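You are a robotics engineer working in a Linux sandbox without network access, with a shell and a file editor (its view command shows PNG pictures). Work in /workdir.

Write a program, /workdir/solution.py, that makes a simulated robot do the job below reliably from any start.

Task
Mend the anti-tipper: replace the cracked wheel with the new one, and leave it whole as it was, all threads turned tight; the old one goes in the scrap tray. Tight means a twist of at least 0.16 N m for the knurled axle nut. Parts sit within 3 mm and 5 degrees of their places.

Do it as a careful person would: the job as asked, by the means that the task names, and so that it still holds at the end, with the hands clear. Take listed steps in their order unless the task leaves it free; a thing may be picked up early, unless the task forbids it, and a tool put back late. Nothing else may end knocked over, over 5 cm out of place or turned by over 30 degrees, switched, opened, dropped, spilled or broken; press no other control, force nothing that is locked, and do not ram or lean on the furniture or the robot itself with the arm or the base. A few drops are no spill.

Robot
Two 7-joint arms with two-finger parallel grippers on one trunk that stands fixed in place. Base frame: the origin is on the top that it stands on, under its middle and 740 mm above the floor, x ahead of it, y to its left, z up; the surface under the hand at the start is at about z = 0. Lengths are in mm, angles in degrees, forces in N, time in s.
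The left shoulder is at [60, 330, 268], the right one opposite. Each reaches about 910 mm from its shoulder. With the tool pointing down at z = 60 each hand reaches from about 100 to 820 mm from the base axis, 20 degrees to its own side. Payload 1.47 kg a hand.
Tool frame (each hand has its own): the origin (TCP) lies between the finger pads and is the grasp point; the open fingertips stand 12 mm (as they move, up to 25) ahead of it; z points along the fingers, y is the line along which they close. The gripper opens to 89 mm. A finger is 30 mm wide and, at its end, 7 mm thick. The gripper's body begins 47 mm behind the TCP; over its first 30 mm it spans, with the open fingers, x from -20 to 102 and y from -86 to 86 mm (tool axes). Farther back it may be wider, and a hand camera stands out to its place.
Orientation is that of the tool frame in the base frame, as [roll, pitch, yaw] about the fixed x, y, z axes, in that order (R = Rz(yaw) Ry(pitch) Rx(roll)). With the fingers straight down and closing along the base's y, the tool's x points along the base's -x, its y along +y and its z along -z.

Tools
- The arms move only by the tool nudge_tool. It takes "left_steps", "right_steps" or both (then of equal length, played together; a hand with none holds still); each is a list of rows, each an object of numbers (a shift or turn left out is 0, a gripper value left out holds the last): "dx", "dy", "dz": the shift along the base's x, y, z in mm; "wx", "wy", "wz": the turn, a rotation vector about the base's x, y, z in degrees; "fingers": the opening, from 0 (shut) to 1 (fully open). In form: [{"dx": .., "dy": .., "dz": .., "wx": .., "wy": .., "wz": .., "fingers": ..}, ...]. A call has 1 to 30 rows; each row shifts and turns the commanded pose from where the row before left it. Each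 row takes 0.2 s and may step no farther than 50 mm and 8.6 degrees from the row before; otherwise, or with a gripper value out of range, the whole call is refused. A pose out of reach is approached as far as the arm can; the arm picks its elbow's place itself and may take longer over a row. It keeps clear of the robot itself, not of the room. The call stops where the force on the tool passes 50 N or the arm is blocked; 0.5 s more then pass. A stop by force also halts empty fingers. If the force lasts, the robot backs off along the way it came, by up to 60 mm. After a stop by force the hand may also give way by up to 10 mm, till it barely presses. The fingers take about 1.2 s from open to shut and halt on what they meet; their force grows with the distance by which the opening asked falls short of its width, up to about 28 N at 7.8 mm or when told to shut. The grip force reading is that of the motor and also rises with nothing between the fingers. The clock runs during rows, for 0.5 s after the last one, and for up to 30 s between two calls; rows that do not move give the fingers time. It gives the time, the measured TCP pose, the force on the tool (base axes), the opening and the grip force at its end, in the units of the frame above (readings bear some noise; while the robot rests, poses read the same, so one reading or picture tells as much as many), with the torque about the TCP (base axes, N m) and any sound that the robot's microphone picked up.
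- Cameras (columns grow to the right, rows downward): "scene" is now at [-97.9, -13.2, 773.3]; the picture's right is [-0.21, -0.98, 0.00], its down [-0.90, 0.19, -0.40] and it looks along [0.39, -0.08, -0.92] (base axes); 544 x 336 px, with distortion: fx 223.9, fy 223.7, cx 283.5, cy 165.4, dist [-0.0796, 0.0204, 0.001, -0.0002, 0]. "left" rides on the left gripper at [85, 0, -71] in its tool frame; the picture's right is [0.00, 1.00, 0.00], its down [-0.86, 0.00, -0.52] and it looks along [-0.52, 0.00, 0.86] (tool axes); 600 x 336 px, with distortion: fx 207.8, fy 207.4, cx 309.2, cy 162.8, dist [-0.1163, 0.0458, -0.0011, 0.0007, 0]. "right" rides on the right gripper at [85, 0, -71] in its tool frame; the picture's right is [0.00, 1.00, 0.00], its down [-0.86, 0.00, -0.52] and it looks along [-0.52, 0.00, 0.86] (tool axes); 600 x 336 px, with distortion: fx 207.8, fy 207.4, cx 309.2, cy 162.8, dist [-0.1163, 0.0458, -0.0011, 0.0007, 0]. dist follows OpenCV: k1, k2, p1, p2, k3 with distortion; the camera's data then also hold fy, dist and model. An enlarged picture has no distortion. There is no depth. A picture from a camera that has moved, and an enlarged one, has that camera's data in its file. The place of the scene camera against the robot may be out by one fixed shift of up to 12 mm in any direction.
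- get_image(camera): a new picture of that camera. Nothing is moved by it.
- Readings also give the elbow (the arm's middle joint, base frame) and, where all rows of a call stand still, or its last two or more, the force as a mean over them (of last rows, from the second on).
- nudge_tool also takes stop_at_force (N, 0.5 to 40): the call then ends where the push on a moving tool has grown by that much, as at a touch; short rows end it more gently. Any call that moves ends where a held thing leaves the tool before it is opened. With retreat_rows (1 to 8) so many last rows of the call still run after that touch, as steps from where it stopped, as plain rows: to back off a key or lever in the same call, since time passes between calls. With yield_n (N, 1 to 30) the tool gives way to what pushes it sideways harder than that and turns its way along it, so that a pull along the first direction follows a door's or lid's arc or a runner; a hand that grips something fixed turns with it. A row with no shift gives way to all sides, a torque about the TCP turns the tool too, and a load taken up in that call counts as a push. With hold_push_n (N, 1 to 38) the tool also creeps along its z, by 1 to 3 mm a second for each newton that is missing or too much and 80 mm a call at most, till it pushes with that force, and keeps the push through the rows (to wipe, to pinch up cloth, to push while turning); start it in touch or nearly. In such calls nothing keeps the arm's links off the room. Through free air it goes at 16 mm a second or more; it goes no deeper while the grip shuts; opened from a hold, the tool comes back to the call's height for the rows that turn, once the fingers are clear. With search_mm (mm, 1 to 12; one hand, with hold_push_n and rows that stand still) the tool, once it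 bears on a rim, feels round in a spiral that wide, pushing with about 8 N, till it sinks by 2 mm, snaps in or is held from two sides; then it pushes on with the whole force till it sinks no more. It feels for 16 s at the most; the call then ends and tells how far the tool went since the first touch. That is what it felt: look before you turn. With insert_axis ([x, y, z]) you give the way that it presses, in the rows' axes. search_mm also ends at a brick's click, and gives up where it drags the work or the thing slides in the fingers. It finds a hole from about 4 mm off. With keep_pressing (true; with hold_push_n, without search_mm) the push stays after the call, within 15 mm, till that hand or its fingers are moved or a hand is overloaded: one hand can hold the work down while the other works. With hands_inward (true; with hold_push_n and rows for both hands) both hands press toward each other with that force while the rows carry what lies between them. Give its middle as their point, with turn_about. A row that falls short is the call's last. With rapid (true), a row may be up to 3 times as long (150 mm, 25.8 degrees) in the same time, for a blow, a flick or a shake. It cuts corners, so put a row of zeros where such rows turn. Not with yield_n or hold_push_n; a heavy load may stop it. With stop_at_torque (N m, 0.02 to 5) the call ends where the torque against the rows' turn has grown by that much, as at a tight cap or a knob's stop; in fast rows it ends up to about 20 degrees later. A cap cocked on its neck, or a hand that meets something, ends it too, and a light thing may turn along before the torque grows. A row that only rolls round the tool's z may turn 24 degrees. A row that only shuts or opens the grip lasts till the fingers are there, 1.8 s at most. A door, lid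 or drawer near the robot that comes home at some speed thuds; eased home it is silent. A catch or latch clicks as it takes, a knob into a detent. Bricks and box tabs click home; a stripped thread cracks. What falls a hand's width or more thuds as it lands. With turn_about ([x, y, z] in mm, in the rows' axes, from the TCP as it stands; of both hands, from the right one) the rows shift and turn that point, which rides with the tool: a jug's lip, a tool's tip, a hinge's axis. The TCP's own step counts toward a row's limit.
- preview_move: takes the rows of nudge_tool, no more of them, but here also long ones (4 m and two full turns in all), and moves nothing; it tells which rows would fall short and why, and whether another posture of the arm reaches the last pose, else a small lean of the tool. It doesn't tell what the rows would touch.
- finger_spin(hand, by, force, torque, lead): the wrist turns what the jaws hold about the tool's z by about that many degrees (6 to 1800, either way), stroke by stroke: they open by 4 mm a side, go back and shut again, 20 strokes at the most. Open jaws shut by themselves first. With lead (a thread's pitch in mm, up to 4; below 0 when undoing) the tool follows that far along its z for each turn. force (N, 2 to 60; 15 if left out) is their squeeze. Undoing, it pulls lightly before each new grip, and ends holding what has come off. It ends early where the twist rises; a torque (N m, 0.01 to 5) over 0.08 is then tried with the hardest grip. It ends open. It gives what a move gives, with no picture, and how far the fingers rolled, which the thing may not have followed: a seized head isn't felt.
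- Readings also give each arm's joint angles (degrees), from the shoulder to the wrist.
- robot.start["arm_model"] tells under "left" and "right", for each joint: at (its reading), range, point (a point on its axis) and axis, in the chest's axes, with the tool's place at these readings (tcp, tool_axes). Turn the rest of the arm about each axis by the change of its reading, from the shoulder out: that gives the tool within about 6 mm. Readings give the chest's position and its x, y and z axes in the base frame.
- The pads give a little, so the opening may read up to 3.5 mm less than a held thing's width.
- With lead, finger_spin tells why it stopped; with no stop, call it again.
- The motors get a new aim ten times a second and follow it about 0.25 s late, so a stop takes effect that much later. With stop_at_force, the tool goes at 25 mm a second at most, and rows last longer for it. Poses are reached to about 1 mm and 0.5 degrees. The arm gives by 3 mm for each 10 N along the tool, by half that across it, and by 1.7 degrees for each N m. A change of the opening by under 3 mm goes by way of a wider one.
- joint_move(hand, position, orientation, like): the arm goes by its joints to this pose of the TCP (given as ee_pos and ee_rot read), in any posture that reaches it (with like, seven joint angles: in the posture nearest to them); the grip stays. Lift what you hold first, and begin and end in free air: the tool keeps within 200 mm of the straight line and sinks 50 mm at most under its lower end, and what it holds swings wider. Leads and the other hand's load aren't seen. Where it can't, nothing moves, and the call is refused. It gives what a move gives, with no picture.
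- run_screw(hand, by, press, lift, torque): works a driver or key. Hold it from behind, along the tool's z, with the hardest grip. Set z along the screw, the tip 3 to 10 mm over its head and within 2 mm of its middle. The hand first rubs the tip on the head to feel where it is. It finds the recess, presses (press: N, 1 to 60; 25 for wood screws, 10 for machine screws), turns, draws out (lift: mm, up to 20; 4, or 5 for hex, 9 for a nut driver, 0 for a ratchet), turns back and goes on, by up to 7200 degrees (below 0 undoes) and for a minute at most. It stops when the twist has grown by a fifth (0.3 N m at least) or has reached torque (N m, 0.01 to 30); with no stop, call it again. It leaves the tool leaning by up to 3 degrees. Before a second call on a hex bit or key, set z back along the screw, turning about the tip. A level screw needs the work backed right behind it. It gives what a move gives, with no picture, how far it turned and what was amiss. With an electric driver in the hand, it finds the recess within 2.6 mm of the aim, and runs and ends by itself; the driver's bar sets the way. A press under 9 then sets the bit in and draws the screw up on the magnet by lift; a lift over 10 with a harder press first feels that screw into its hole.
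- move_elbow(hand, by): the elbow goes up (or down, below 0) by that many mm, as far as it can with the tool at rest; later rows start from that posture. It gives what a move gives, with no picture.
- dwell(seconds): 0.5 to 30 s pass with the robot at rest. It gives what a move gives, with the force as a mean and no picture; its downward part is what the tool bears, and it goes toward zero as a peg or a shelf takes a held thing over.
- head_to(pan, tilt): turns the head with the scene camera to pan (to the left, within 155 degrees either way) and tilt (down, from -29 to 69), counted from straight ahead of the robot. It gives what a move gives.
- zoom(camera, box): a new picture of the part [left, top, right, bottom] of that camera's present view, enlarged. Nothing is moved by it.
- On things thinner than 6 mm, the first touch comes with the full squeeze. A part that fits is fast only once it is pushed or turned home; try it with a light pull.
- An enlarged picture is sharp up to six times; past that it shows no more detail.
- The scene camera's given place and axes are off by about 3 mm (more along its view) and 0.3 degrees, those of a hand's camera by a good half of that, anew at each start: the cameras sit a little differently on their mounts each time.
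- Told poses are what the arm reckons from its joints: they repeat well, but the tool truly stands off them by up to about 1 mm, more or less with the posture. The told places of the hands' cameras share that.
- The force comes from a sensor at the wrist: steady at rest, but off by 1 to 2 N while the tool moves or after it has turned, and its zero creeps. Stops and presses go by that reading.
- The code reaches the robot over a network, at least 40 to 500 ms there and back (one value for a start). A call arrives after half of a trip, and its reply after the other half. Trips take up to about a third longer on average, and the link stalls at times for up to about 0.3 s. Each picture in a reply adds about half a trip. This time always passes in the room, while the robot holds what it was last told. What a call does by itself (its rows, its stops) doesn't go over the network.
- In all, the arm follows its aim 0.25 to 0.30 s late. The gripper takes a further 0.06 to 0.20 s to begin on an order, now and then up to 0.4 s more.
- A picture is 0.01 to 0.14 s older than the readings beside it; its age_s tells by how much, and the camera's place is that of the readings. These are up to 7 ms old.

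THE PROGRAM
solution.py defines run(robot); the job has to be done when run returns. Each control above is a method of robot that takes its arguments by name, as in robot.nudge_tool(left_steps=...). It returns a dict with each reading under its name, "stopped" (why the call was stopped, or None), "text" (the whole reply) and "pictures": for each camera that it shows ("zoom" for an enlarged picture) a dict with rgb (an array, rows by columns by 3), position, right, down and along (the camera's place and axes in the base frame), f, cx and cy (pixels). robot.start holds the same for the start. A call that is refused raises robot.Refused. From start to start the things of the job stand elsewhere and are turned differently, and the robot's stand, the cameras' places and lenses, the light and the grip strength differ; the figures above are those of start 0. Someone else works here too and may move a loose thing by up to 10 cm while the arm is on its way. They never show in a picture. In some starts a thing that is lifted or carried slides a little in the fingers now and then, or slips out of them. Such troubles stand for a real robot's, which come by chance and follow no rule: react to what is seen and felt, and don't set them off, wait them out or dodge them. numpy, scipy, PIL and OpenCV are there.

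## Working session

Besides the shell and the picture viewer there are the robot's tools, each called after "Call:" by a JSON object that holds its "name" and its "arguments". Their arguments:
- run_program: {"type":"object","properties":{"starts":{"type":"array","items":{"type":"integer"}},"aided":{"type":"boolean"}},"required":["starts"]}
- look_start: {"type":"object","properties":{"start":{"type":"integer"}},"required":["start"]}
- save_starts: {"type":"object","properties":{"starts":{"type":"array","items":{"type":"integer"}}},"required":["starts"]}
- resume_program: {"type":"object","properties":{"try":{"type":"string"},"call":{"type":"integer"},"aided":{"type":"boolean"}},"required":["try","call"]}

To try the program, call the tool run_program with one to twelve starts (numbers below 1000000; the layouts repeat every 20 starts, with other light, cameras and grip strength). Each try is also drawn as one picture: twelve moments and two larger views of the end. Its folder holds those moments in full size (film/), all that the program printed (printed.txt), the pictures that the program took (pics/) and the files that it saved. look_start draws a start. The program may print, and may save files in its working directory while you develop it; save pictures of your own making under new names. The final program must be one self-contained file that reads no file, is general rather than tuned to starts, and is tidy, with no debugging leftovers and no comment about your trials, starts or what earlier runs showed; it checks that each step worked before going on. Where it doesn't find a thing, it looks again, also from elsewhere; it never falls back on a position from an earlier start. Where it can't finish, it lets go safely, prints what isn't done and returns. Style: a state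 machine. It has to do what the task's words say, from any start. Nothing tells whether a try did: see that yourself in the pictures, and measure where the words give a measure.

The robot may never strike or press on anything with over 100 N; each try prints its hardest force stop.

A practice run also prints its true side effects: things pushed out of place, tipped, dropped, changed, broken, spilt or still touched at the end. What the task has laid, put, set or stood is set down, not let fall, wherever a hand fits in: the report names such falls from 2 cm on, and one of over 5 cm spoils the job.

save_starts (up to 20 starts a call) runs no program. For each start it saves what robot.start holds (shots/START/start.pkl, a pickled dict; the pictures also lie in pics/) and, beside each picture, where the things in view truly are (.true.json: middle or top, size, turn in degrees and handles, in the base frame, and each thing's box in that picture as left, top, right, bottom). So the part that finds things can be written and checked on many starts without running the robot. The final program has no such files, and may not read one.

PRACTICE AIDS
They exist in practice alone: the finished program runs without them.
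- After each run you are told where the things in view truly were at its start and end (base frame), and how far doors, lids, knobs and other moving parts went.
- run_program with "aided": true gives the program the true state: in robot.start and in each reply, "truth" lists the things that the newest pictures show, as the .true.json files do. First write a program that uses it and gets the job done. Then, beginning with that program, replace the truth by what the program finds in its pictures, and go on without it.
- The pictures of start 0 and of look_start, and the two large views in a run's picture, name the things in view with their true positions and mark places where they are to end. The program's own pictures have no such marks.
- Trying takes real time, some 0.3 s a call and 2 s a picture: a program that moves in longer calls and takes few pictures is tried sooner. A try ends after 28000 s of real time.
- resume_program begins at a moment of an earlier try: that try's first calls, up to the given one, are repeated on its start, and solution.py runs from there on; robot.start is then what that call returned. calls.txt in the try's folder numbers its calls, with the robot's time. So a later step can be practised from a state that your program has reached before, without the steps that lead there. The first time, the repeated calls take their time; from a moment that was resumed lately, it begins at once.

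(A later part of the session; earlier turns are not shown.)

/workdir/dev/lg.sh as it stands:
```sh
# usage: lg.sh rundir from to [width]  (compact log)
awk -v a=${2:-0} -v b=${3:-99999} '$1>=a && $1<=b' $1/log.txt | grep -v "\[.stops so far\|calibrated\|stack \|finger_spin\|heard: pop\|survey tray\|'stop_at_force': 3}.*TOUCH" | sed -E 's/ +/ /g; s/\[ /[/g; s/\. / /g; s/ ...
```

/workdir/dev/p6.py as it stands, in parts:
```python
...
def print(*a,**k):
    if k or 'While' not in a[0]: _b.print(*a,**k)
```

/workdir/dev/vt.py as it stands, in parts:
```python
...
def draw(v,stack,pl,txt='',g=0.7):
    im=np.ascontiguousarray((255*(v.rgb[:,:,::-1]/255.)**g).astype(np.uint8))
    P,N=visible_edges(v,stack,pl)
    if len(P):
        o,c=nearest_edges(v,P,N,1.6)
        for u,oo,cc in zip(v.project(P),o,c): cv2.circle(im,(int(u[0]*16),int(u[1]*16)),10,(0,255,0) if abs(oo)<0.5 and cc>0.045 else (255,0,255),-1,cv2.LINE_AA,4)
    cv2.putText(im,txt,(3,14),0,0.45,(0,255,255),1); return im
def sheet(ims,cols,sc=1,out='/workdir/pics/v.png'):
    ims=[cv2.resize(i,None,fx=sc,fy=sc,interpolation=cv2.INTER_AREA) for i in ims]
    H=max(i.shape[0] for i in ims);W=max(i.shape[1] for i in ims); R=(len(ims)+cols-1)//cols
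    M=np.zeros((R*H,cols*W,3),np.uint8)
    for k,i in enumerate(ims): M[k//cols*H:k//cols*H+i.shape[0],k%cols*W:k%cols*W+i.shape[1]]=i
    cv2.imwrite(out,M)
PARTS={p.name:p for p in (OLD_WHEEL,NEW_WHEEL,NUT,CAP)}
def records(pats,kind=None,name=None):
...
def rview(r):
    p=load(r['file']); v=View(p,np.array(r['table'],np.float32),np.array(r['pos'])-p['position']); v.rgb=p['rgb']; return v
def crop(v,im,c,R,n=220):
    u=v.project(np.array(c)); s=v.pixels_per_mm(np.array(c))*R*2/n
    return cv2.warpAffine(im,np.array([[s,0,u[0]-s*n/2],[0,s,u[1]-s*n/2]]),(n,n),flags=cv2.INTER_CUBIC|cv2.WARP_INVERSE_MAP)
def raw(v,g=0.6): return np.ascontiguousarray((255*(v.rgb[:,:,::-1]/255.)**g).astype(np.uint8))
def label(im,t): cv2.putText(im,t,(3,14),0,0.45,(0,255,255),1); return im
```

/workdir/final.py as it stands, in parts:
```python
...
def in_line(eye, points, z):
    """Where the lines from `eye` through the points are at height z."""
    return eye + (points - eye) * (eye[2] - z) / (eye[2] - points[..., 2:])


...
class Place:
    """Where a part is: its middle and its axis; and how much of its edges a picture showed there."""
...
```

```bash
cd /workdir && ls runs/034_start35/film | head -20; ls runs/034_start35/pics | tail -5; cat dev/mont.py; sed -n 1,60p dev/vt.py
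```

```text
00_0s.png
01_24s.png
02_59s.png
03_81s.png
04_325s.png
05_386s.png
06_539s.png
07_672s.png
08_816s.png
09_916s.png
10_1066s.png
11_1220s.png
728_zoom.png
732_left.json
732_left.png
733_zoom.json
733_zoom.png
import sys,cv2,numpy as np
# usage: mont.py out cols scale files...
out,cols,sc=sys.argv[1],int(sys.argv[2]),float(sys.argv[3])
ims=[cv2.imread(f) for f in sys.argv[4:]]
ims=[cv2.resize(i,None,fx=sc,fy=sc,interpolation=cv2.INTER_CUBIC if sc>1 else cv2.INTER_AREA) for i in ims]
H=max(i.shape[0] for i in ims);W=max(i.shape[1] for i in ims)
rows=(len(ims)+cols-1)//cols
M=np.zeros((rows*H,cols*W,3),np.uint8)
for k,i in enumerate(ims):
    cv2.putText(i,'/'.join(sys.argv[4+k].split('/')[-1:]),(3,12),0,0.4,(0,255,255),1)
    M[k//cols*H:k//cols*H+i.shape[0],k%cols*W:k%cols*W+i.shape[1]]=i
cv2.imwrite(out,M)
import sys,glob,json,time
sys.path.insert(0,'/workdir/dev')
from rect import load
exec(open('/workdir/src/a_parts.py').read()+open('/workdir/src/b_vision.py').read())
np.set_printoptions(precision=2,suppress=True,linewidth=200)
def prev_wide(f):
    d=f.rsplit('/',1)[0]; L=sorted(glob.glob(d+'/*.png')); i=L.index(f)
    while 'zoom' in L[i]: i-=1
    return L[i]
def mk(f,shift=np.zeros(3)):
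    p=load(f); t=table_colour(load(prev_wide(f))); v=View(p,t,shift); v.rgb=p['rgb']; return v
def draw(v,stack,pl,txt='',g=0.7):
    im=np.ascontiguousarray((255*(v.rgb[:,:,::-1]/255.)**g).astype(np.uint8))
    P,N=visible_edges(v,stack,pl)
    if len(P):
        o,c=nearest_edges(v,P,N,1.6)
        for u,oo,cc in zip(v.project(P),o,c): cv2.circle(im,(int(u[0]*16),int(u[1]*16)),10,(0,255,0) if abs(oo)<0.5 and cc>0.045 else (255,0,255),-1,cv2.LINE_AA,4)
    cv2.putText(im,txt,(3,14),0,0.45,(0,255,255),1); return im
def sheet(ims,cols,sc=1,out='/workdir/pics/v.png'):
    ims=[cv2.resize(i,None,fx=sc,fy=sc,interpolation=cv2.INTER_AREA) for i in ims]
    H=max(i.shape[0] for i in ims);W=max(i.shape[1] for i in ims); R=(len(ims)+cols-1)//cols
    M=np.zeros((R*H,cols*W,3),np.uint8)
    for k,i in enumerate(ims): M[k//cols*H:k//cols*H+i.shape[0],k%cols*W:k%cols*W+i.shape[1]]=i
    cv2.imwrite(out,M)
PARTS={p.name:p for p in (OLD_WHEEL,NEW_WHEEL,NUT,CAP)}
def records(pats,kind=None,name=None):
    out=[]
    for pat in pats.split():
      for d in sorted(glob.glob('/workdir/runs/'+pat)):
        try: R=json.load(open(d+'/fits.json'))
        except Exception: continue
        F=[f for f in sorted(glob.glob(d+'/pics/*.png'),key=lambda f:int(f.rsplit('/',1)[1].split('_')[0])) if '/000_' not in f]
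        for r in R:
            if 'kind' in r and (kind is None or r['kind']==kind) and (name is None or r['stack']==[name]): r['file']=F[r['pic']]; out.append(r)
    return out
def rview(r):
    p=load(r['file']); v=View(p,np.array(r['table'],np.float32),np.array(r['pos'])-p['position']); v.rgb=p['rgb']; return v
def crop(v,im,c,R,n=220):
    u=v.project(np.array(c)); s=v.pixels_per_mm(np.array(c))*R*2/n
    return cv2.warpAffine(im,np.array([[s,0,u[0]-s*n/2],[0,s,u[1]-s*n/2]]),(n,n),flags=cv2.INTER_CUBIC|cv2.WARP_INVERSE_MAP)
def raw(v,g=0.6): return np.ascontiguousarray((255*(v.rgb[:,:,::-1]/255.)**g).astype(np.uint8))
def label(im,t): cv2.putText(im,t,(3,14),0,0.45,(0,255,255),1); return im
```

View /workdir/runs/034_start35/film.png

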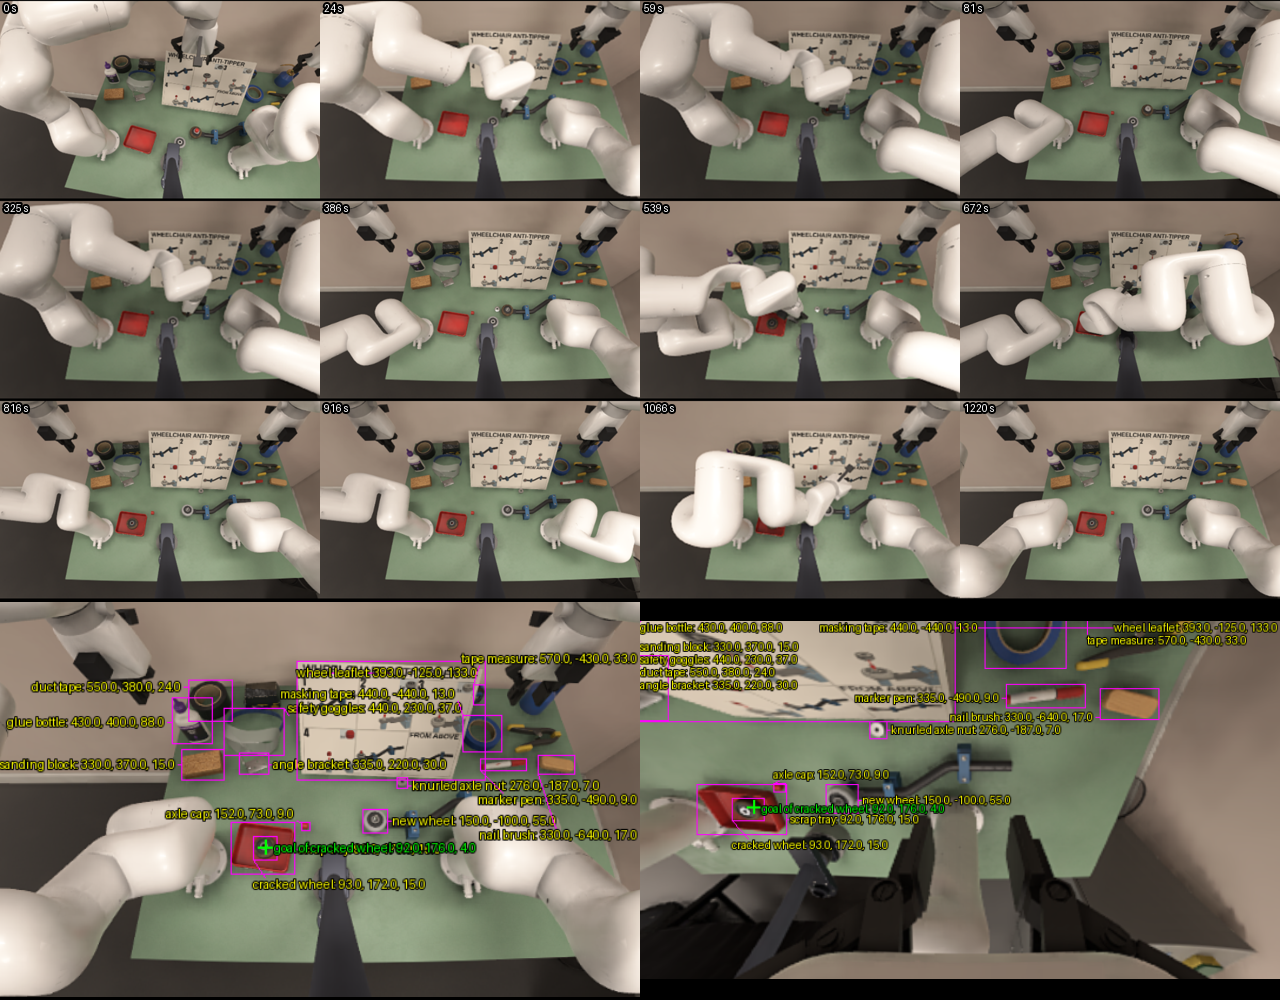

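```bash
cd /workdir && sh dev/lg.sh runs/034_start32 140 330 170 | grep -v "on axle\|on cracked" | head -70; echo ......; sh dev/lg.sh runs/034_start32 560 760 170 | grep -v "on cap\|on nut" | head -50
```

```text
 141 378.9 plan cracked wheel right [230 152 29.2 0 0 105] cost 3 pv 1 clear 6
 145 383.6 CHAOS drop cracked wheel from [207.3 75.5 140.4 0.2 0.1 59.8] to ([211.0, 116.0, 28.0], 148)
 146 384.7 SETBACK the cracked wheel has left the fingers
 146 384.7 > recover cracked wheel
 147 384.7 plan cracked wheel right [199.8 49.5 69 0 0 45] cost 3 pv 1 clear 6
 156 392.7 plan cracked wheel left [199.8 49.5 69 0 0 45] cost 4 pv 2 clear 6
 161 397.2 > scrap_wheel
 166 401.8 > pick_up cracked wheel
 169 401.8 plan cracked wheel left [215.4 116.4 29.2 0 0 -45] cost 30 pv 2 clear 2
 174 424.0 rest cracked wheel [209.8 116.2 25.6] tilt 29.9 b 70 m 0.90 ERR [-1.2 0.2 -2.4] true tilt 148
 175 424.0 plan cracked wheel left [204.4 100.3 75.3 0 0 -45] TOP cost 13 pv 1 clear 14
 179 433.3 rest cracked wheel [209.7 116.3 25.5] tilt 30.4 b 71 m 0.91 ERR [-1.3 0.3 -2.5] true tilt 148
 186 450.1 drag [2.6 14.8 0] [207.1 115.8 55.4 -0.2 0.3 -45]
 193 457.4 plan cracked wheel right [212.4 125.3 29.2 0 0 45] cost 31 pv 3 clear 1
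 198 473.6 rest cracked wheel [212.1 125.9 15.3] tilt 0.0 b 0 m 0.99 ERR [0.1 -0.1 0.3] true tilt 180
 199 473.6 plan cracked wheel right [212.1 125.9 55.3 0 0 45] TOP cost 16 pv 1 clear 20
 203 481.2 rest cracked wheel [211.8 125.9 15.2] tilt 0.0 b 0 m 0.98 ERR [-0.2 -0.1 0.2] true tilt 180
 210 499.2 drag [28.9 34.5 0] [241.1 159.5 50.2 0 0 45.1]
 217 508.3 plan cracked wheel right [239.3 157.2 29.2 0 0 45] cost 32 pv 3 clear 1
 222 523.0 rest cracked wheel [239.1 158.3 15.3] tilt 0.0 b 0 m 0.99 ERR [0.1 0.3 0.3] true tilt 180
 223 523.0 plan cracked wheel right [239.1 158.3 55.3 0 0 45] TOP cost 16 pv 1 clear 21
 227 531.2 rest cracked wheel [238.8 158.5 15.3] tilt 0.0 b 0 m 0.98 ERR [-0.2 0.5 0.3] true tilt 180
 234 549.2 drag [28.9 34.5 0] [267.1 193.3 50 -0.1 0 45.1]
 241 558.4 plan cracked wheel right [266.1 189 29.2 0 0 0] cost 33 pv 3 clear -1
 246 573.5 rest cracked wheel [265.6 190.9 15.2] tilt 0.0 b 0 m 0.91 ERR [-0.4 -0.1 0.2] true tilt 180
 247 573.5 plan cracked wheel right [265.6 190.9 29.2 0 0 45] cost 28 pv 1 clear 1
 251 583.8 rest cracked wheel [265.6 190.8 15.3] tilt 0.0 b 0 m 0.99 ERR [-0.4 -0.2 0.3] true tilt 180
 257 597.5 right {'stop_at_force': 6} [266.0, 191.1, 47.3] [179.6, -0.1, 44.8] op 72.4 ['stopped in row 6 (right hand): TOUCH']
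 257 597.5 SETBACK the right hand was held up
 257 597.5 > recover cracked wheel
 259 601.9 plan cracked wheel right [199.8 49.5 69 0 0 75] cost 2 pv 2 clear 13
 264 604.4 plan cracked wheel right [199.8 49.5 69 0 0 105] cost 2 pv 1 clear 8
 268 607.9 > scrap_wheel
 273 613.6 > put_on_wheel
 273 613.6 > pick_up new wheel
 276 613.6 plan new wheel right [118.6 -65.8 27.9 0 -24 60] x10 cost 51 pv 2 clear -9
 281 632.5 rest new wheel [122.7 -51.4 11.2] tilt 0.0 b 0 m 0.74 ERR [-0.3 0.6 0.2] true tilt 0
 282 632.5 rest new wheel [122.7 -51.3 11.2] tilt 0.0 b 0 m 0.72 ERR [-0.3 0.7 0.2] true tilt 0
 283 632.5 rest new wheel [44 -0.3 27.6] tilt 56.8 b -179 m 0.41 ERR [-79 51.7 16.6] true tilt 0
 293 655.4 joint_move right {} [300.6, -359.8, 350.6] [-179.9, -0.1, 0.0] op 72.4 []
 308 655.4 plan new wheel right [115.2 -64.2 27.9 0 -24 60] x10 cost 42 pv 22 clear -6
 313 663.7 rest new wheel [122.8 -51.2 11.3] tilt 0.0 b 0 m 0.73 ERR [-0.2 0.8 0.3] true tilt 0
 314 663.7 rest new wheel [122.8 -51.3 11.3] tilt 0.0 b 0 m 0.73 ERR [-0.2 0.7 0.3] true tilt 0
 315 663.7 rest new wheel [45.1 4.2 27.6] tilt 60.8 b -180 m 0.48 ERR [-77.9 56.2 16.6] true tilt 0
 322 684.9 grip right new wheel [6.8 0 21.3] -24 op 56.8 q [133 -33 -74 174 -110 31 101.] elbow [197 -401 523.]
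 324 690.2 plan new wheel right [192.4 62.3 71.7 0 -24 -60] x6 cost 3 pv 2 clear 7
 328 694.3 CHAOS drop new wheel from [140.6 -35.7 145 0.2 -18.6 59.8] to ([127.0, -41.0, 11.0], 0)
 329 695.4 SETBACK the new wheel has left the fingers
 329 695.4 > recover new wheel
 330 695.4 plan new wheel right [199.8 49.5 69 0 0 75] cost 2 pv 1 clear 13
......
 568 1190.3 plan cap right [307.2 300.7 29.8 0 -12 75] x-5 cost 34 pv 11 clear -2
 574 1202.9 rest cap [295.4 294.1 8.9] tilt 89.8 b -51 m 0.40 ERR [29.4 143.1 -3.1] true tilt 0
 575 1202.9 rest cap [355.4 227.5 12.9] tilt 90.3 b -178 m 0.56 ERR [89.4 76.5 0.9] true tilt 0
 576 1202.9 rest cap [356 226.6 12.9] tilt 91.2 b 0 m 0.52 ERR [90 75.6 0.9] true tilt 0
 584 1214.5 plan cap left [223.5 166.5 27.2 0 0 45] x5 cost 11 pv 3 clear 2
 589 1220.1 rest cap [225.9 178 8.9] tilt 90.1 b 104 m 0.57 ERR [-40.1 27 -3.1] true tilt 0
 590 1220.1 rest cap [247.7 156.1 8.9] tilt 88.0 b -118 m 0.63 ERR [-18.3 5.1 -3.1] true tilt 0
 591 1220.1 rest cap [282.8 161.7 12.9] tilt 91.0 b -80 m 0.59 ERR [16.8 10.7 0.9] true tilt 0
 592 1220.1 plan cap left [261.1 173.4 53.6 0 0 45] x-10 cost 7 pv 1 clear 5
 596 1225.6 rest cap [256.9 165.1 35.3] tilt 87.7 b 62 m 0.68 ERR [-9.1 14.1 23.3] true tilt 0
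 597 1225.6 rest cap [235.3 163.7 7.2] tilt 0.0 b 0 m 0.58 ERR [-30.7 12.7 -4.8] true tilt 0
 598 1225.6 rest cap [264.2 148.2 7.2] tilt 0.0 b 0 m 0.80 ERR [-1.8 -2.8 -4.8] true tilt 0
 599 1225.6 plan cap left [265.5 143.4 27.2 0 0 105] x5 cost 32 pv 1 clear -1
 603 1232.5 rest cap [265.9 149.3 11.2] tilt 0.0 b 0 m 0.84 ERR [-0.1 -1.7 -0.8] true tilt 0
 604 1232.5 rest cap [252.2 159.7 12.9] tilt 88.2 b 20 m 0.66 ERR [-13.8 8.7 0.9] true tilt 0
 605 1232.5 rest cap [229 177.5 12.9] tilt 88.3 b -138 m 0.65 ERR [-37 26.5 0.9] true tilt 0
 611 1242.3 left {'stop_at_force': 6} [267.8, 143.8, 54.8] [-179.8, -0.3, 105.0] op 32.8 ['stopped in row 2 (left hand): TOUCH']
 611 1242.3 SETBACK the left hand was held up
 611 1242.3 > recover cap
 613 1246.5 plan cap left [199.8 49.5 108.8 0 0 75] cost 0 pv 2 clear 31
 617 1249.0 on axle cap NONE ([267.0, 151.0, 12.0], 0)
 618 1249.0 plan cap left [199.8 49.5 108.8 0 0 45] cost 0 pv 1 clear 19
 622 1251.9 on axle cap NONE ([267.0, 151.0, 12.0], 0)
 622 1251.9 > put_on_cap
 622 1251.9 > pick_up cap
 628 1255.9 plan cap right [208.7 211.7 31.2 0 0 75] x-5 cost 33 pv 2 clear 0
 633 1266.5 rest cap [205.7 204.8 12.9] tilt 92.6 b 126 m 0.57 ERR [-61.3 53.8 0.9] true tilt 0
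 634 1266.5 rest cap [244.8 162.9 12.9] tilt 90.0 b -3 m 0.56 ERR [-22.2 11.9 0.9] true tilt 0
 635 1266.5 rest cap [270.7 138.6 12.9] tilt 90.9 b 112 m 0.63 ERR [3.7 -12.4 0.9] true tilt 0
 636 1266.5 plan cap right [370.2 228.4 33.8 0 12 150] x5 cost 34 pv 1 clear -1
 640 1273.8 rest cap [362.5 222 12.9] tilt 90.3 b 162 m 0.45 ERR [95.5 71 0.9] true tilt 0
 641 1273.8 rest cap [269.5 135.6 8.9] tilt 89.3 b 98 m 0.53 ERR [2.5 -15.4 -3.1] true tilt 0
 642 1273.8 rest cap [294 156.7 12.9] tilt 91.3 b 127 m 0.44 ERR [27 5.7 0.9] true tilt 0
 646 1284.1 plan cap left [307 300 27.2 0 0 -135] cost 34 pv 2 clear -1
 651 1290.2 rest cap [299.9 297.9 8.9] tilt 89.9 b 167 m 0.46 ERR [32.9 146.9 -3.1] true tilt 0
 652 1290.2 rest cap [364.4 224.9 12.9] tilt 90.3 b -99 m 0.46 ERR [97.4 73.9 0.9] true tilt 0
 653 1290.2 rest cap [298.5 296.3 12.9] tilt 90.0 b 165 m 0.41 ERR [31.5 145.3 0.9] true tilt 0
 657 1298.8 plan cap left [302.2 158 31.2 0 0 -45] x-10 cost 9 pv 1 clear 2
 662 1305.0 rest cap [296.9 170.7 12.9] tilt 90.1 b 4 m 0.68 ERR [29.9 19.7 0.9] true tilt 0
 663 1305.0 rest cap [248.1 160.2 12.9] tilt 91.6 b -120 m 0.64 ERR [-18.9 9.2 0.9] true tilt 0
 664 1305.0 rest cap [266.5 151.3 11.2] tilt 0.0 b 0 m 0.68 ERR [-0.5 0.3 -0.8] true tilt 0
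 665 1305.0 plan cap left [223.5 166.5 27.2 0 0 -135] x-5 cost 11 pv 1 clear 2
 669 1313.3 rest cap [230.9 181.4 8.9] tilt 89.9 b -56 m 0.38 ERR [-36.1 30.4 -3.1] true tilt 0
 670 1313.3 rest cap [295.6 166.4 12.9] tilt 90.4 b -38 m 0.49 ERR [28.6 15.4 0.9] true tilt 0
 671 1313.3 rest cap [248 159.2 12.9] tilt 89.2 b 146 m 0.47 ERR [-19 8.2 0.9] true tilt 0
 672 1313.3 plan cap left [257.5 131.5 27.2 0 0 45] x5 cost 29 pv 1 clear 1
 676 1323.8 rest cap [264.6 148.6 7.2] tilt 0.0 b 0 m 0.92 ERR [-2.4 -2.4 -4.8] true tilt 0
 677 1323.8 plan cap left [259.6 139.9 27.2 0 0 60] x10 cost 33 pv 1 clear -1
 681 1328.8 rest cap [265.4 149.3 11.2] tilt 0.0 b 0 m 0.90 ERR [-1.6 -1.7 -0.8] true tilt 0
 687 1336.4 left {'stop_at_force': 6} [261.6, 138.6, 54.9] [179.9, 0.1, 60.0] op 32.8 ['stopped in row 2 (left hand): TOUCH']
```

View /workdir/runs/034_start32/film.png

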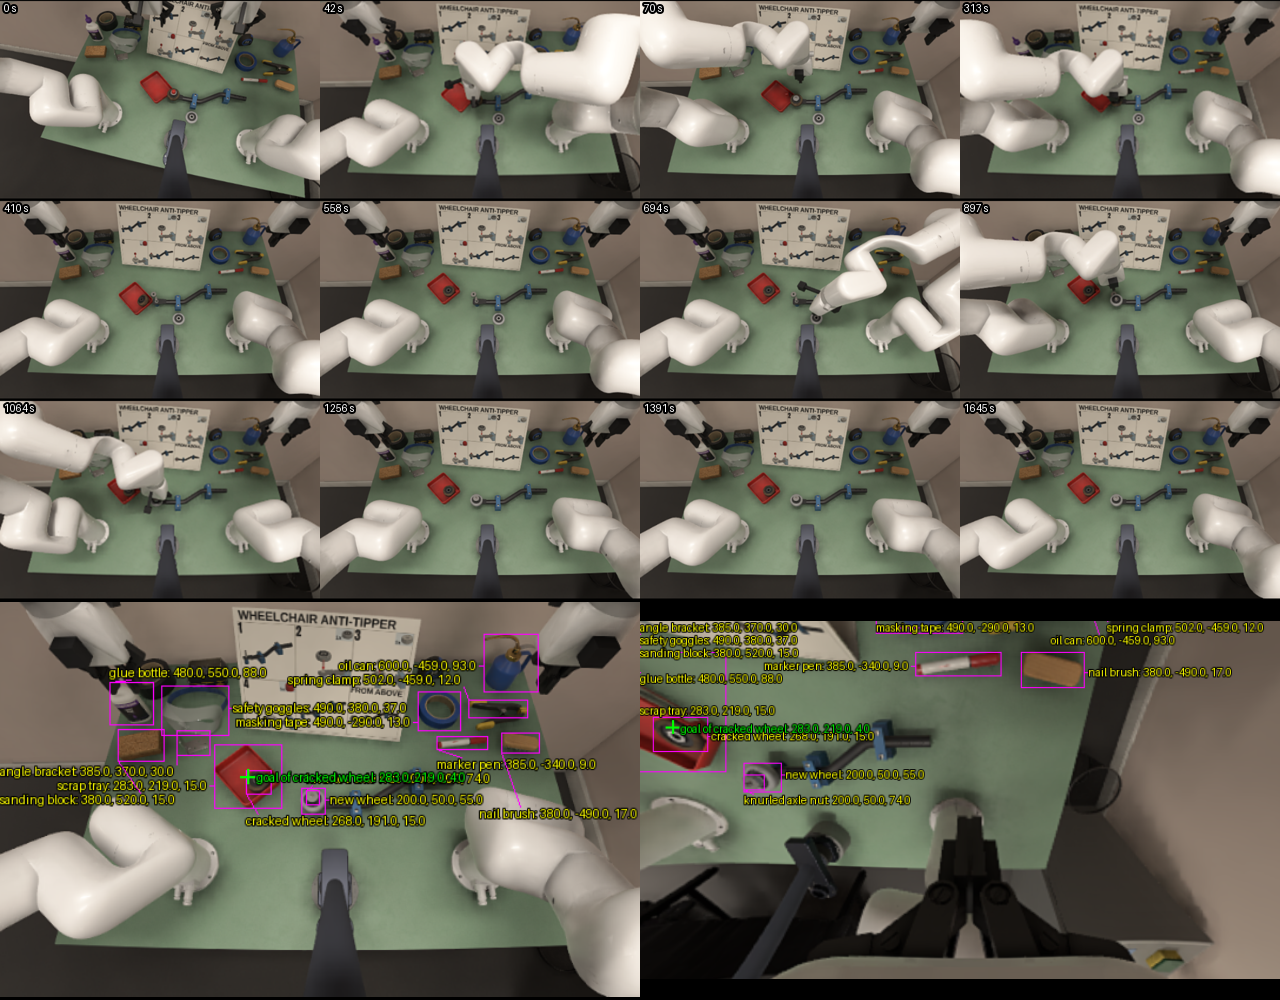

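```bash
cd /workdir && sh dev/lg.sh runs/034_start34 140 420 150 | grep -v "on cracked\|joint_move" | head -48; echo .....;  sh dev/lg.sh runs/034_start39 245 480 150 | grep -v "on new\|on nut\|joint_move" | head -40
```

```text
 143 374.4 CHAOS drop cracked wheel from [135.3 -14.9 139.8 0.2 0 -54.4] to ([134.0, -8.0, 42.0], 23)
 144 375.2 SETBACK the cracked wheel has left the fingers
 144 375.2 > recover cracked wheel
 145 375.2 plan cracked wheel right [149.9 -50.3 69 0 0 -60] cost 0 pv 1 clear 8
 150 376.8 plan cracked wheel right [149.9 -50.3 69 0 0 45] cost 1 pv 1 clear 7
 154 381.7 > scrap_wheel
 159 386.1 > pick_up cracked wheel
 162 386.1 plan cracked wheel left [152.1 8 28.3 0 35 60] x-10 cost 18 pv 2 clear 10
 167 408.9 rest cracked wheel [141.8 -4.2 27.7] tilt 62.5 b -163 m 0.51 ERR [7.8 3.8 -14.3] true tilt 23
 168 408.9 rest cracked wheel [115.9 -40.4 21.1] tilt 25.0 b 53 m 0.48 ERR [-18.1 -32.4 -20.9] true tilt 23
 169 408.9 rest cracked wheel [131.7 -13.2 21.1] tilt 35.3 b -153 m 0.40 ERR [-2.3 -5.2 -20.9] true tilt 23
 170 408.9 plan cracked wheel left [253.2 -37 26.3 0 12 -180] x-5 cost 35 pv 1 clear -2
 175 437.4 rest cracked wheel [270.3 -33.9 27.7] tilt 58.9 b -0 m 0.34 ERR [136.3 -25.9 -14.3] true tilt 23
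 225 437.4 SETBACK no hand can reach the place for the cracked wheel
 256 456.0 plan cracked wheel right [83 179.9 31.9 0 24 -60] x5 cost 40 pv 77 clear -1
 262 467.2 rest cracked wheel [100.2 176.7 31.6] tilt 57.8 b 84 m 0.42 ERR [-33.8 184.7 -10.4] true tilt 23
 264 467.2 plan cracked wheel right [32.5 101.1 29.2 0 0 60] x-5 cost 33 pv 2 clear -1
 270 480.1 rest cracked wheel [25.3 116.6 32.8] tilt 81.3 b 176 m 0.55 ERR [-108.7 124.6 -9.2] true tilt 23
 271 480.1 rest cracked wheel [131.5 -11 27.7] tilt 57.3 b -141 m 0.48 ERR [-2.5 -3 -14.3] true tilt 23
 287 480.1 plan cracked wheel right [122.6 196.7 31.9 0 24 -60] x5 cost 9 pv 16 clear 7
 293 499.9 rest cracked wheel [116.2 201.4 32.9] tilt 88.3 b 24 m 0.25 ERR [-17.8 209.4 -9.1] true tilt 23
 294 505.9 right {} [126.3, 195.7, 140.5] [179.9, 23.3, -60.0] op 72.8 ['right hand out of reach, row 1 (row 1: the arm would meet the other arm; shor
 294 505.9 SETBACK the right hand was held up
 294 505.9 > recover cracked wheel
 295 505.9 plan cracked wheel right [149.9 -50.3 69 0 0 90] cost 2 pv 1 clear 10
 301 512.5 plan cracked wheel right [149.9 -50.3 69 0 0 120] cost 24 pv 1 clear -3
 305 515.5 > scrap_wheel
 310 521.0 > pick_up cracked wheel
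 313 521.0 plan cracked wheel left [152.1 8 28.3 0 -35 -120] x10 cost 19 pv 2 clear 10
 318 541.8 rest cracked wheel [130 -3.2 28.8] tilt 88.9 b -60 m 0.50 ERR [-4 4.8 -13.2] true tilt 23
 319 541.8 rest cracked wheel [138 -21.7 28.8] tilt 89.0 b -161 m 0.48 ERR [4 -13.7 -13.2] true tilt 23
 324 557.7 plan cracked wheel right [193.4 312.2 27.9 0 24 -60] x-10 cost 153 pv 3 clear -33
 330 565.3 rest cracked wheel [176.2 314.1 27.7] tilt 60.5 b 108 m 0.08 ERR [42.2 322.1 -14.3] true tilt 23
 331 565.3 plan cracked wheel right [252.2 -37 26.3 0 12 180] x-5 cost 33 pv 1 clear -3
 336 579.4 rest cracked wheel [264.9 -29.7 27.7] tilt 64.4 b -17 m 0.28 ERR [130.9 -21.7 -14.3] true tilt 23
 369 594.3 plan cracked wheel right [80.3 183.9 32.4 0 35 -15] x10 cost 40 pv 28 clear -2
 375 602.4 rest cracked wheel [93.7 195 31.6] tilt 56.5 b 93 m 0.34 ERR [-40.3 203 -10.4] true tilt 23
 377 602.4 plan cracked wheel right [30 97.8 29.2 0 0 90] cost 7 pv 2 clear 3
 383 616.4 rest cracked wheel [23.9 116.6 32.8] tilt 82.6 b 165 m 0.45 ERR [-110.1 124.6 -9.2] true tilt 23
 409 629.0 plan cracked wheel left [120.3 198.7 30.3 0 12 -30] x5 cost 26 pv 23 clear 8
 414 633.4 rest cracked wheel [125.4 178 31.6] tilt 64.0 b 175 m 0.32 ERR [-8.6 186 -10.4] true tilt 23
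 420 641.4 plan cracked wheel right [138.5 17.3 25.2 0 0 60] x-5 cost 5 pv 2 clear 3
.....
 246 578.8 grip left new wheel [-9.3 -0 17.4] 12 op 57.3 q [90 3 -60 160 -22 9 -127.] elbow [106 288 559.]
 248 584.8 left {} [364.9, 151.7, 131.0] [180.0, 11.7, -179.4] op 63.2 ['heard: thud']
 250 586.5 CHAOS drop new wheel from [364.9 151.7 130.9 0 11.7 -179.4] to ([380.0, 97.0, 11.0], 180)
 251 587.4 SETBACK the new wheel has left the fingers
 251 587.4 > recover new wheel
 253 588.4 plan new wheel left [249.5 99.7 69 0 0 75] cost 3 pv 2 clear 13
 259 597.2 plan new wheel left [249.5 99.7 69 0 0 -60] cost 3 pv 1 clear 3
 263 603.0 > put_on_wheel
 263 603.0 > pick_up new wheel
 269 607.7 plan new wheel left [365.3 97 26.3 0 12 -180] x-10 cost 40 pv 2 clear -2
 274 624.8 rest new wheel [378.8 96.5 11] tilt 0.0 b 0 m 0.96 ERR [-1.2 -0.5 -0] true tilt 180
 275 624.8 plan new wheel left [382.1 97.4 54.8 0 24 -165] TOP x15 cost 14 pv 1 clear 4
 279 633.4 rest new wheel [379.5 96.5 10.9] tilt 0.0 b 0 m 0.98 ERR [-0.5 -0.5 -0.1] true tilt 180
 286 649.9 drag [-45 0 0.] [339.9 95.8 48.4 0.3 24.4 -164.7]
 293 661.2 plan new wheel left [359 95 25.2 0 0 -180] x5 cost 10 pv 3 clear 2
 298 676.7 rest new wheel [354.2 94.3 11.1] tilt 0.0 b 0 m 0.78
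 299 676.7 rest new wheel [354.1 94.3 11.1] tilt 0.0 b 0 m 0.78
 300 676.7 rest new wheel [420.1 4.8 27.6] tilt 54.1 b 0 m 0.48
 301 676.7 plan new wheel left [359.2 94.3 25.1 0 0 -180] x5 cost 5 pv 1 clear 3
 305 691.4 rest new wheel [354.2 94.3 11.1] tilt 0.0 b 0 m 0.78
 306 691.4 rest new wheel [354.2 94.3 11.1] tilt 0.0 b 0 m 0.77
 307 691.4 rest new wheel [420.2 -10.3 27.7] tilt 54.6 b 0 m 0.44
 314 714.1 grip left new wheel [5 -0 14.] 0 op 56.8 q [132 -65 -95 141 -78 68 -90.] elbow [280 493 386.]
 316 719.3 plan new wheel left [253.1 103.2 69 0 0 -135] x5 cost 2 pv 2 clear 3
 320 722.0 held new wheel [249 98.4 124.2] tilt 0.6 b -148 m 0.85 ERR [-1 -0.6 -1.8] true tilt 179
 323 736.8 left {'hold_push_n': 6.0, 'search_mm': 4} [252.9, 103.6, 69.9] [-179.5, 0.2, -135.2] op 56.8 ['the left tool went since the first touch: [-
 326 738.0 > put_on_nut
 326 738.0 > pick_up nut
 333 747.4 plan nut left [419 92 27.2 0 0 0] cost 156 pv 2 clear -77
 338 760.5 rest nut [423.3 93.3 13.5] tilt 82.6 b -179 m 0.48 ERR [2.3 1.3 -0.5] true tilt 60
 339 760.5 rest nut [341.4 152.8 13.5] tilt 91.8 b -117 m 0.63 ERR [-79.6 60.8 -0.5] true tilt 60
 340 760.5 rest nut [342.2 37.1 13.5] tilt 87.5 b -66 m 0.61 ERR [-78.8 -54.9 -0.5] true tilt 60
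 341 760.5 plan nut left [265.5 71.7 27.2 0 0 -60] x-5 cost 51 pv 1 clear -9
 347 770.6 rest nut [264.5 79.8 13.5] tilt 89.7 b 36 m 0.33 ERR [-156.5 -12.2 -0.5] true tilt 60
 348 770.6 rest nut [279.4 169.4 13.5] tilt 87.6 b 2 m 0.62 ERR [-141.6 77.4 -0.5] true tilt 60
 349 770.6 rest nut [242.5 50 13.5] tilt 88.6 b 26 m 0.31 ERR [-178.5 -42 -0.5] true tilt 60
 402 777.9 SETBACK no hand can reach the place for the nut
 407 784.0 plan nut right [243 222 27.2 0 0 0] cost 4 pv 53 clear 12
 412 790.0 rest nut [249.2 219.2 13.5] tilt 90.5 b 106 m 0.58 ERR [-171.8 127.2 -0.5] true tilt 60
 413 790.0 rest nut [162.3 280.8 13.5] tilt 93.1 b 74 m 0.59 ERR [-258.7 188.8 -0.5] true tilt 60
```

```bash
cd /workdir && python3 - <<'E'
import cv2,numpy as np
a=[cv2.imread('runs/034_start%d/film.png'%s)[600:1000] for s in (34,39)]
cv2.imwrite('pics/v.png',np.vstack(a))
E
```

```text
(no output)
```

View /workdir/pics/v.png

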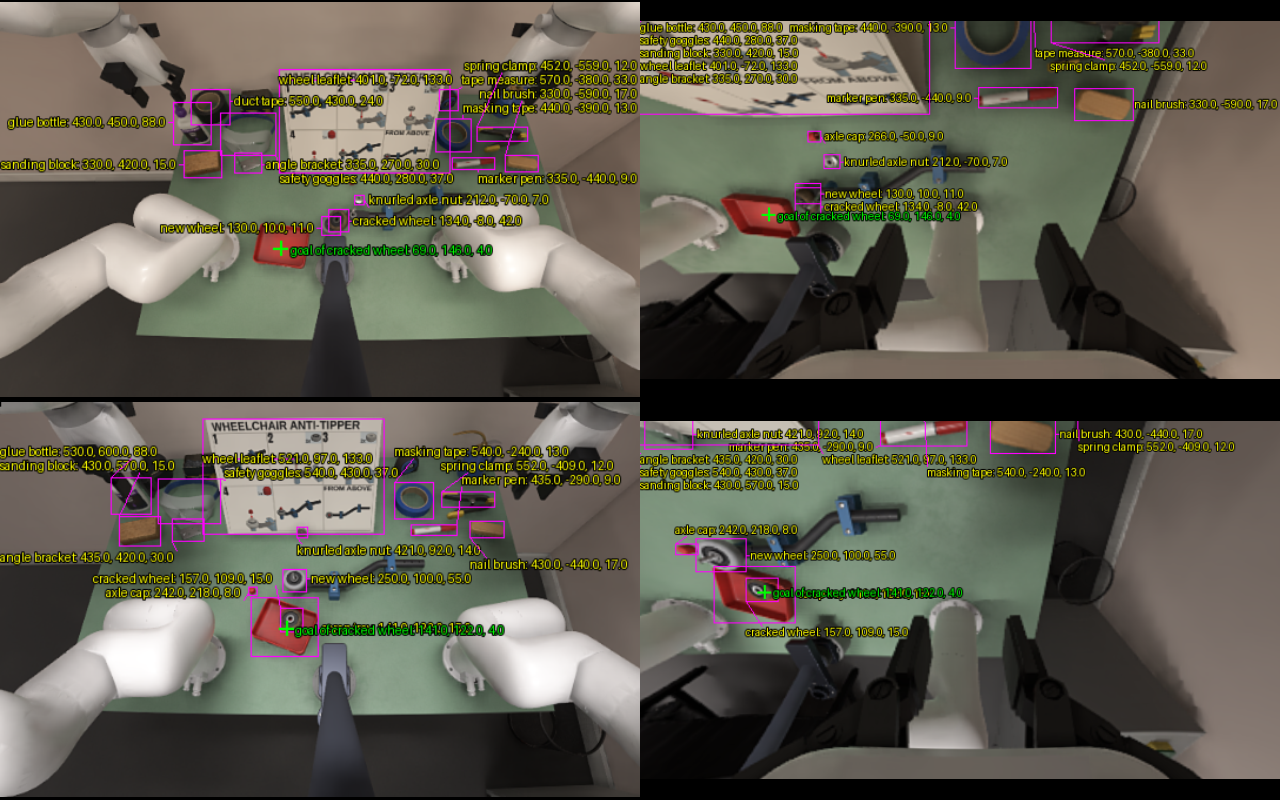

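```bash
cd /workdir && cat > dev/e15.py <<'E'
import sys; sys.path.insert(0,'/workdir/dev')
from vt import *
R=records('034_*','rest')
print(len(R))
pos=[];neg=[]
for r in R:
    t=r['true']
    if not t: continue
    v=None
    e=np.array(r['pos']); p=in_line(e,np.array(r['point']),t['centre'][2])
    d=np.linalg.norm(p[:2]-t['centre'][:2])
    (pos if d<PARTS[r['stack'][0]].radius*0.6+8 else neg).append((r,d))
print(len(pos),len(neg))
for r,d in pos:
    if r['match']<0.72: print(r['file'][-32:],r['stack'][0],'d %.0f m %.2f'%(d,r['match']),r['true']['centre'],r['true']['tilt'])
for n in PARTS:
    m=np.array([r['match'] for r,d in neg if r['stack'][0]==n and d>40]); 
    if len(m): print(n,len(m),np.percentile(m,[50,90,97,100]))
E
python3 dev/e15.py
```

```text
803
396 393
ns/034_start24/pics/690_zoom.png axle cap d 1 m 0.68 [282.0, -119.0, 9.0] 123
ns/034_start24/pics/719_zoom.png axle cap d 2 m 0.68 [279.0, -112.0, 9.0] 123
ns/034_start24/pics/720_zoom.png axle cap d 3 m 0.66 [279.0, -112.0, 9.0] 123
ns/034_start29/pics/418_zoom.png axle nut d 2 m 0.72 [430.0, 304.0, 14.0] 90
ns/034_start29/pics/449_zoom.png axle nut d 2 m 0.72 [428.0, 302.0, 14.0] 90
ns/034_start29/pics/450_zoom.png axle nut d 2 m 0.68 [428.0, 302.0, 14.0] 90
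ns/034_start29/pics/462_zoom.png axle nut d 4 m 0.70 [428.0, 302.0, 14.0] 90
ns/034_start29/pics/463_zoom.png axle nut d 2 m 0.72 [428.0, 302.0, 14.0] 90
ns/034_start29/pics/476_zoom.png axle nut d 4 m 0.72 [428.0, 302.0, 14.0] 90
ns/034_start29/pics/483_zoom.png axle nut d 2 m 0.72 [428.0, 302.0, 14.0] 90
ns/034_start29/pics/524_zoom.png axle nut d 2 m 0.69 [428.0, 302.0, 14.0] 90
ns/034_start29/pics/536_zoom.png axle nut d 2 m 0.64 [428.0, 302.0, 14.0] 90
ns/034_start29/pics/550_zoom.png axle nut d 0 m 0.71 [428.0, 302.0, 14.0] 90
ns/034_start29/pics/563_zoom.png axle nut d 3 m 0.72 [428.0, 302.0, 14.0] 90
ns/034_start29/pics/585_zoom.png axle nut d 3 m 0.69 [412.0, 283.0, 14.0] 90
ns/034_start29/pics/586_zoom.png axle nut d 2 m 0.67 [412.0, 283.0, 14.0] 90
ns/034_start29/pics/617_zoom.png axle nut d 5 m 0.66 [412.0, 283.0, 14.0] 90
ns/034_start29/pics/618_zoom.png axle nut d 3 m 0.67 [412.0, 283.0, 14.0] 90
ns/034_start29/pics/664_zoom.png axle nut d 0 m 0.66 [412.0, 283.0, 14.0] 90
ns/034_start29/pics/679_zoom.png axle nut d 1 m 0.61 [412.0, 283.0, 14.0] 90
ns/034_start29/pics/680_zoom.png axle nut d 2 m 0.63 [412.0, 283.0, 14.0] 90
ns/034_start29/pics/703_zoom.png axle nut d 3 m 0.70 [412.0, 283.0, 14.0] 90
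ns/034_start29/pics/704_zoom.png axle nut d 2 m 0.69 [412.0, 283.0, 14.0] 90
ns/034_start29/pics/788_zoom.png axle nut d 2 m 0.70 [412.0, 283.0, 14.0] 90
ns/034_start29/pics/808_zoom.png axle nut d 4 m 0.65 [407.0, 278.0, 14.0] 90
ns/034_start29/pics/809_zoom.png axle nut d 2 m 0.65 [407.0, 278.0, 14.0] 90
ns/034_start32/pics/696_zoom.png axle cap d 11 m 0.68 [267.0, 151.0, 12.0] 0
ns/034_start32/pics/813_zoom.png axle cap d 4 m 0.67 [268.0, 152.0, 12.0] 0
ns/034_start32/pics/848_zoom.png axle cap d 8 m 0.66 [268.0, 152.0, 12.0] 0
ns/034_start32/pics/855_zoom.png axle cap d 2 m 0.56 [268.0, 152.0, 12.0] 0
ns/034_start32/pics/857_zoom.png axle cap d 9 m 0.51 [268.0, 152.0, 12.0] 0
ns/034_start32/pics/884_zoom.png axle cap d 1 m 0.72 [268.0, 152.0, 12.0] 0
ns/034_start34/pics/186_zoom.png cracked wheel d 16 m 0.48 [134.0, -8.0, 42.0] 23
ns/034_start34/pics/340_zoom.png cracked wheel d 9 m 0.50 [134.0, -8.0, 42.0] 23
ns/034_start34/pics/341_zoom.png cracked wheel d 1 m 0.48 [134.0, -8.0, 42.0] 23
ns/034_start34/pics/451_zoom.png cracked wheel d 5 m 0.49 [134.0, -8.0, 42.0] 23
ns/034_start34/pics/452_zoom.png cracked wheel d 14 m 0.51 [134.0, -8.0, 42.0] 23
ns/034_start34/pics/458_zoom.png cracked wheel d 17 m 0.56 [134.0, -8.0, 42.0] 23
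ns/034_start34/pics/459_zoom.png cracked wheel d 3 m 0.54 [134.0, -8.0, 42.0] 23
ns/034_start34/pics/485_zoom.png cracked wheel d 14 m 0.48 [134.0, -8.0, 42.0] 23
ns/034_start34/pics/523_zoom.png cracked wheel d 5 m 0.50 [134.0, -8.0, 42.0] 23
ns/034_start34/pics/551_zoom.png cracked wheel d 11 m 0.44 [134.0, -8.0, 42.0] 23
ns/034_start34/pics/552_zoom.png cracked wheel d 1 m 0.55 [134.0, -8.0, 42.0] 23
ns/034_start34/pics/656_zoom.png cracked wheel d 17 m 0.56 [134.0, -8.0, 42.0] 23
ns/034_start34/pics/657_zoom.png cracked wheel d 4 m 0.52 [134.0, -8.0, 42.0] 23
ns/034_start34/pics/686_zoom.png cracked wheel d 12 m 0.47 [134.0, -8.0, 42.0] 23
ns/034_start34/pics/687_zoom.png cracked wheel d 2 m 0.50 [134.0, -8.0, 42.0] 23
ns/034_start34/pics/770_zoom.png cracked wheel d 17 m 0.54 [134.0, -8.0, 42.0] 23
ns/034_start34/pics/771_zoom.png cracked wheel d 2 m 0.53 [134.0, -8.0, 42.0] 23
ns/034_start34/pics/794_zoom.png cracked wheel d 21 m 0.52 [134.0, -8.0, 42.0] 23
ns/034_start34/pics/795_zoom.png cracked wheel d 4 m 0.56 [134.0, -8.0, 42.0] 23
ns/034_start34/pics/906_zoom.png cracked wheel d 7 m 0.46 [134.0, -8.0, 42.0] 23
ns/034_start34/pics/916_zoom.png cracked wheel d 24 m 0.56 [134.0, -8.0, 42.0] 23
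ns/034_start34/pics/917_zoom.png cracked wheel d 6 m 0.50 [134.0, -8.0, 42.0] 23
ns/034_start36/pics/186_zoom.png cracked wheel d 12 m 0.72 [147.0, 73.0, 28.0] 133
ns/034_start36/pics/361_zoom.png axle nut d 8 m 0.68 [233.0, -3.0, 14.0] 90
ns/034_start36/pics/368_zoom.png axle nut d 2 m 0.69 [233.0, -3.0, 14.0] 90
ns/034_start36/pics/424_zoom.png axle nut d 8 m 0.66 [254.0, -84.0, 14.0] 90
ns/034_start36/pics/425_zoom.png axle nut d 3 m 0.67 [254.0, -84.0, 14.0] 90
ns/034_start37/pics/415_zoom.png axle nut d 7 m 0.70 [288.0, -47.0, 14.0] 90
ns/034_start39/pics/365_zoom.png axle nut d 1 m 0.48 [421.0, 92.0, 14.0] 60
ns/034_start39/pics/557_zoom.png axle nut d 2 m 0.40 [421.0, 92.0, 14.0] 60
ns/034_start39/pics/752_zoom.png axle nut d 1 m 0.44 [421.0, 92.0, 14.0] 60
ns/034_start39/pics/791_zoom.png axle nut d 3 m 0.68 [421.0, 92.0, 14.0] 60
ns/034_start39/pics/793_zoom.png axle nut d 8 m 0.66 [421.0, 92.0, 14.0] 60
ns/034_start39/pics/961_zoom.png axle nut d 2 m 0.63 [421.0, 92.0, 14.0] 60
ns/034_start39/pics/963_zoom.png axle nut d 7 m 0.62 [421.0, 92.0, 14.0] 60
s/034_start39/pics/1140_zoom.png axle nut d 4 m 0.54 [421.0, 92.0, 14.0] 60
s/034_start39/pics/1142_zoom.png axle nut d 11 m 0.56 [421.0, 92.0, 14.0] 60
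s/034_start39/pics/1315_zoom.png axle nut d 3 m 0.63 [421.0, 92.0, 14.0] 60
s/034_start39/pics/1317_zoom.png axle nut d 11 m 0.68 [421.0, 92.0, 14.0] 60
cracked wheel 29 [0.34 0.52 0.58 0.77]
new wheel 19 [0.41 0.51 0.53 0.54]
axle nut 269 [0.49 0.62 0.66 0.75]
axle cap 34 [0.5  0.62 0.7  0.7 ]
```

```bash
cd /workdir && cat > dev/e16.py <<'E'
import sys; sys.path.insert(0,'/workdir/dev')
from vt import *
R={r['file'][-24:].split('_',1)[1] if 0 else r['file'].split('_start')[1]:r for r in records('034_*','rest')}
ims=[]
for k in '24/pics/719 29/pics/450 29/pics/679 36/pics/368 36/pics/424 37/pics/415 39/pics/365 39/pics/791 39/pics/961 34/pics/341 34/pics/459 34/pics/552'.split():
    r=R[k+'_zoom.png']; v=rview(r); p=PARTS[r['stack'][0]]
    pl=Place(np.array(r['centre']),np.array(r['axis']))
    ims.append(label(crop(v,raw(v),r['true']['centre'],p.radius*1.7,200),k))
    ims.append(label(crop(v,draw(v,[p],pl),r['true']['centre'],p.radius*1.7,200),'%.2f'%r['match']))
sheet(ims,6)
E
python3 dev/e16.py
```

```text
(no output)
```

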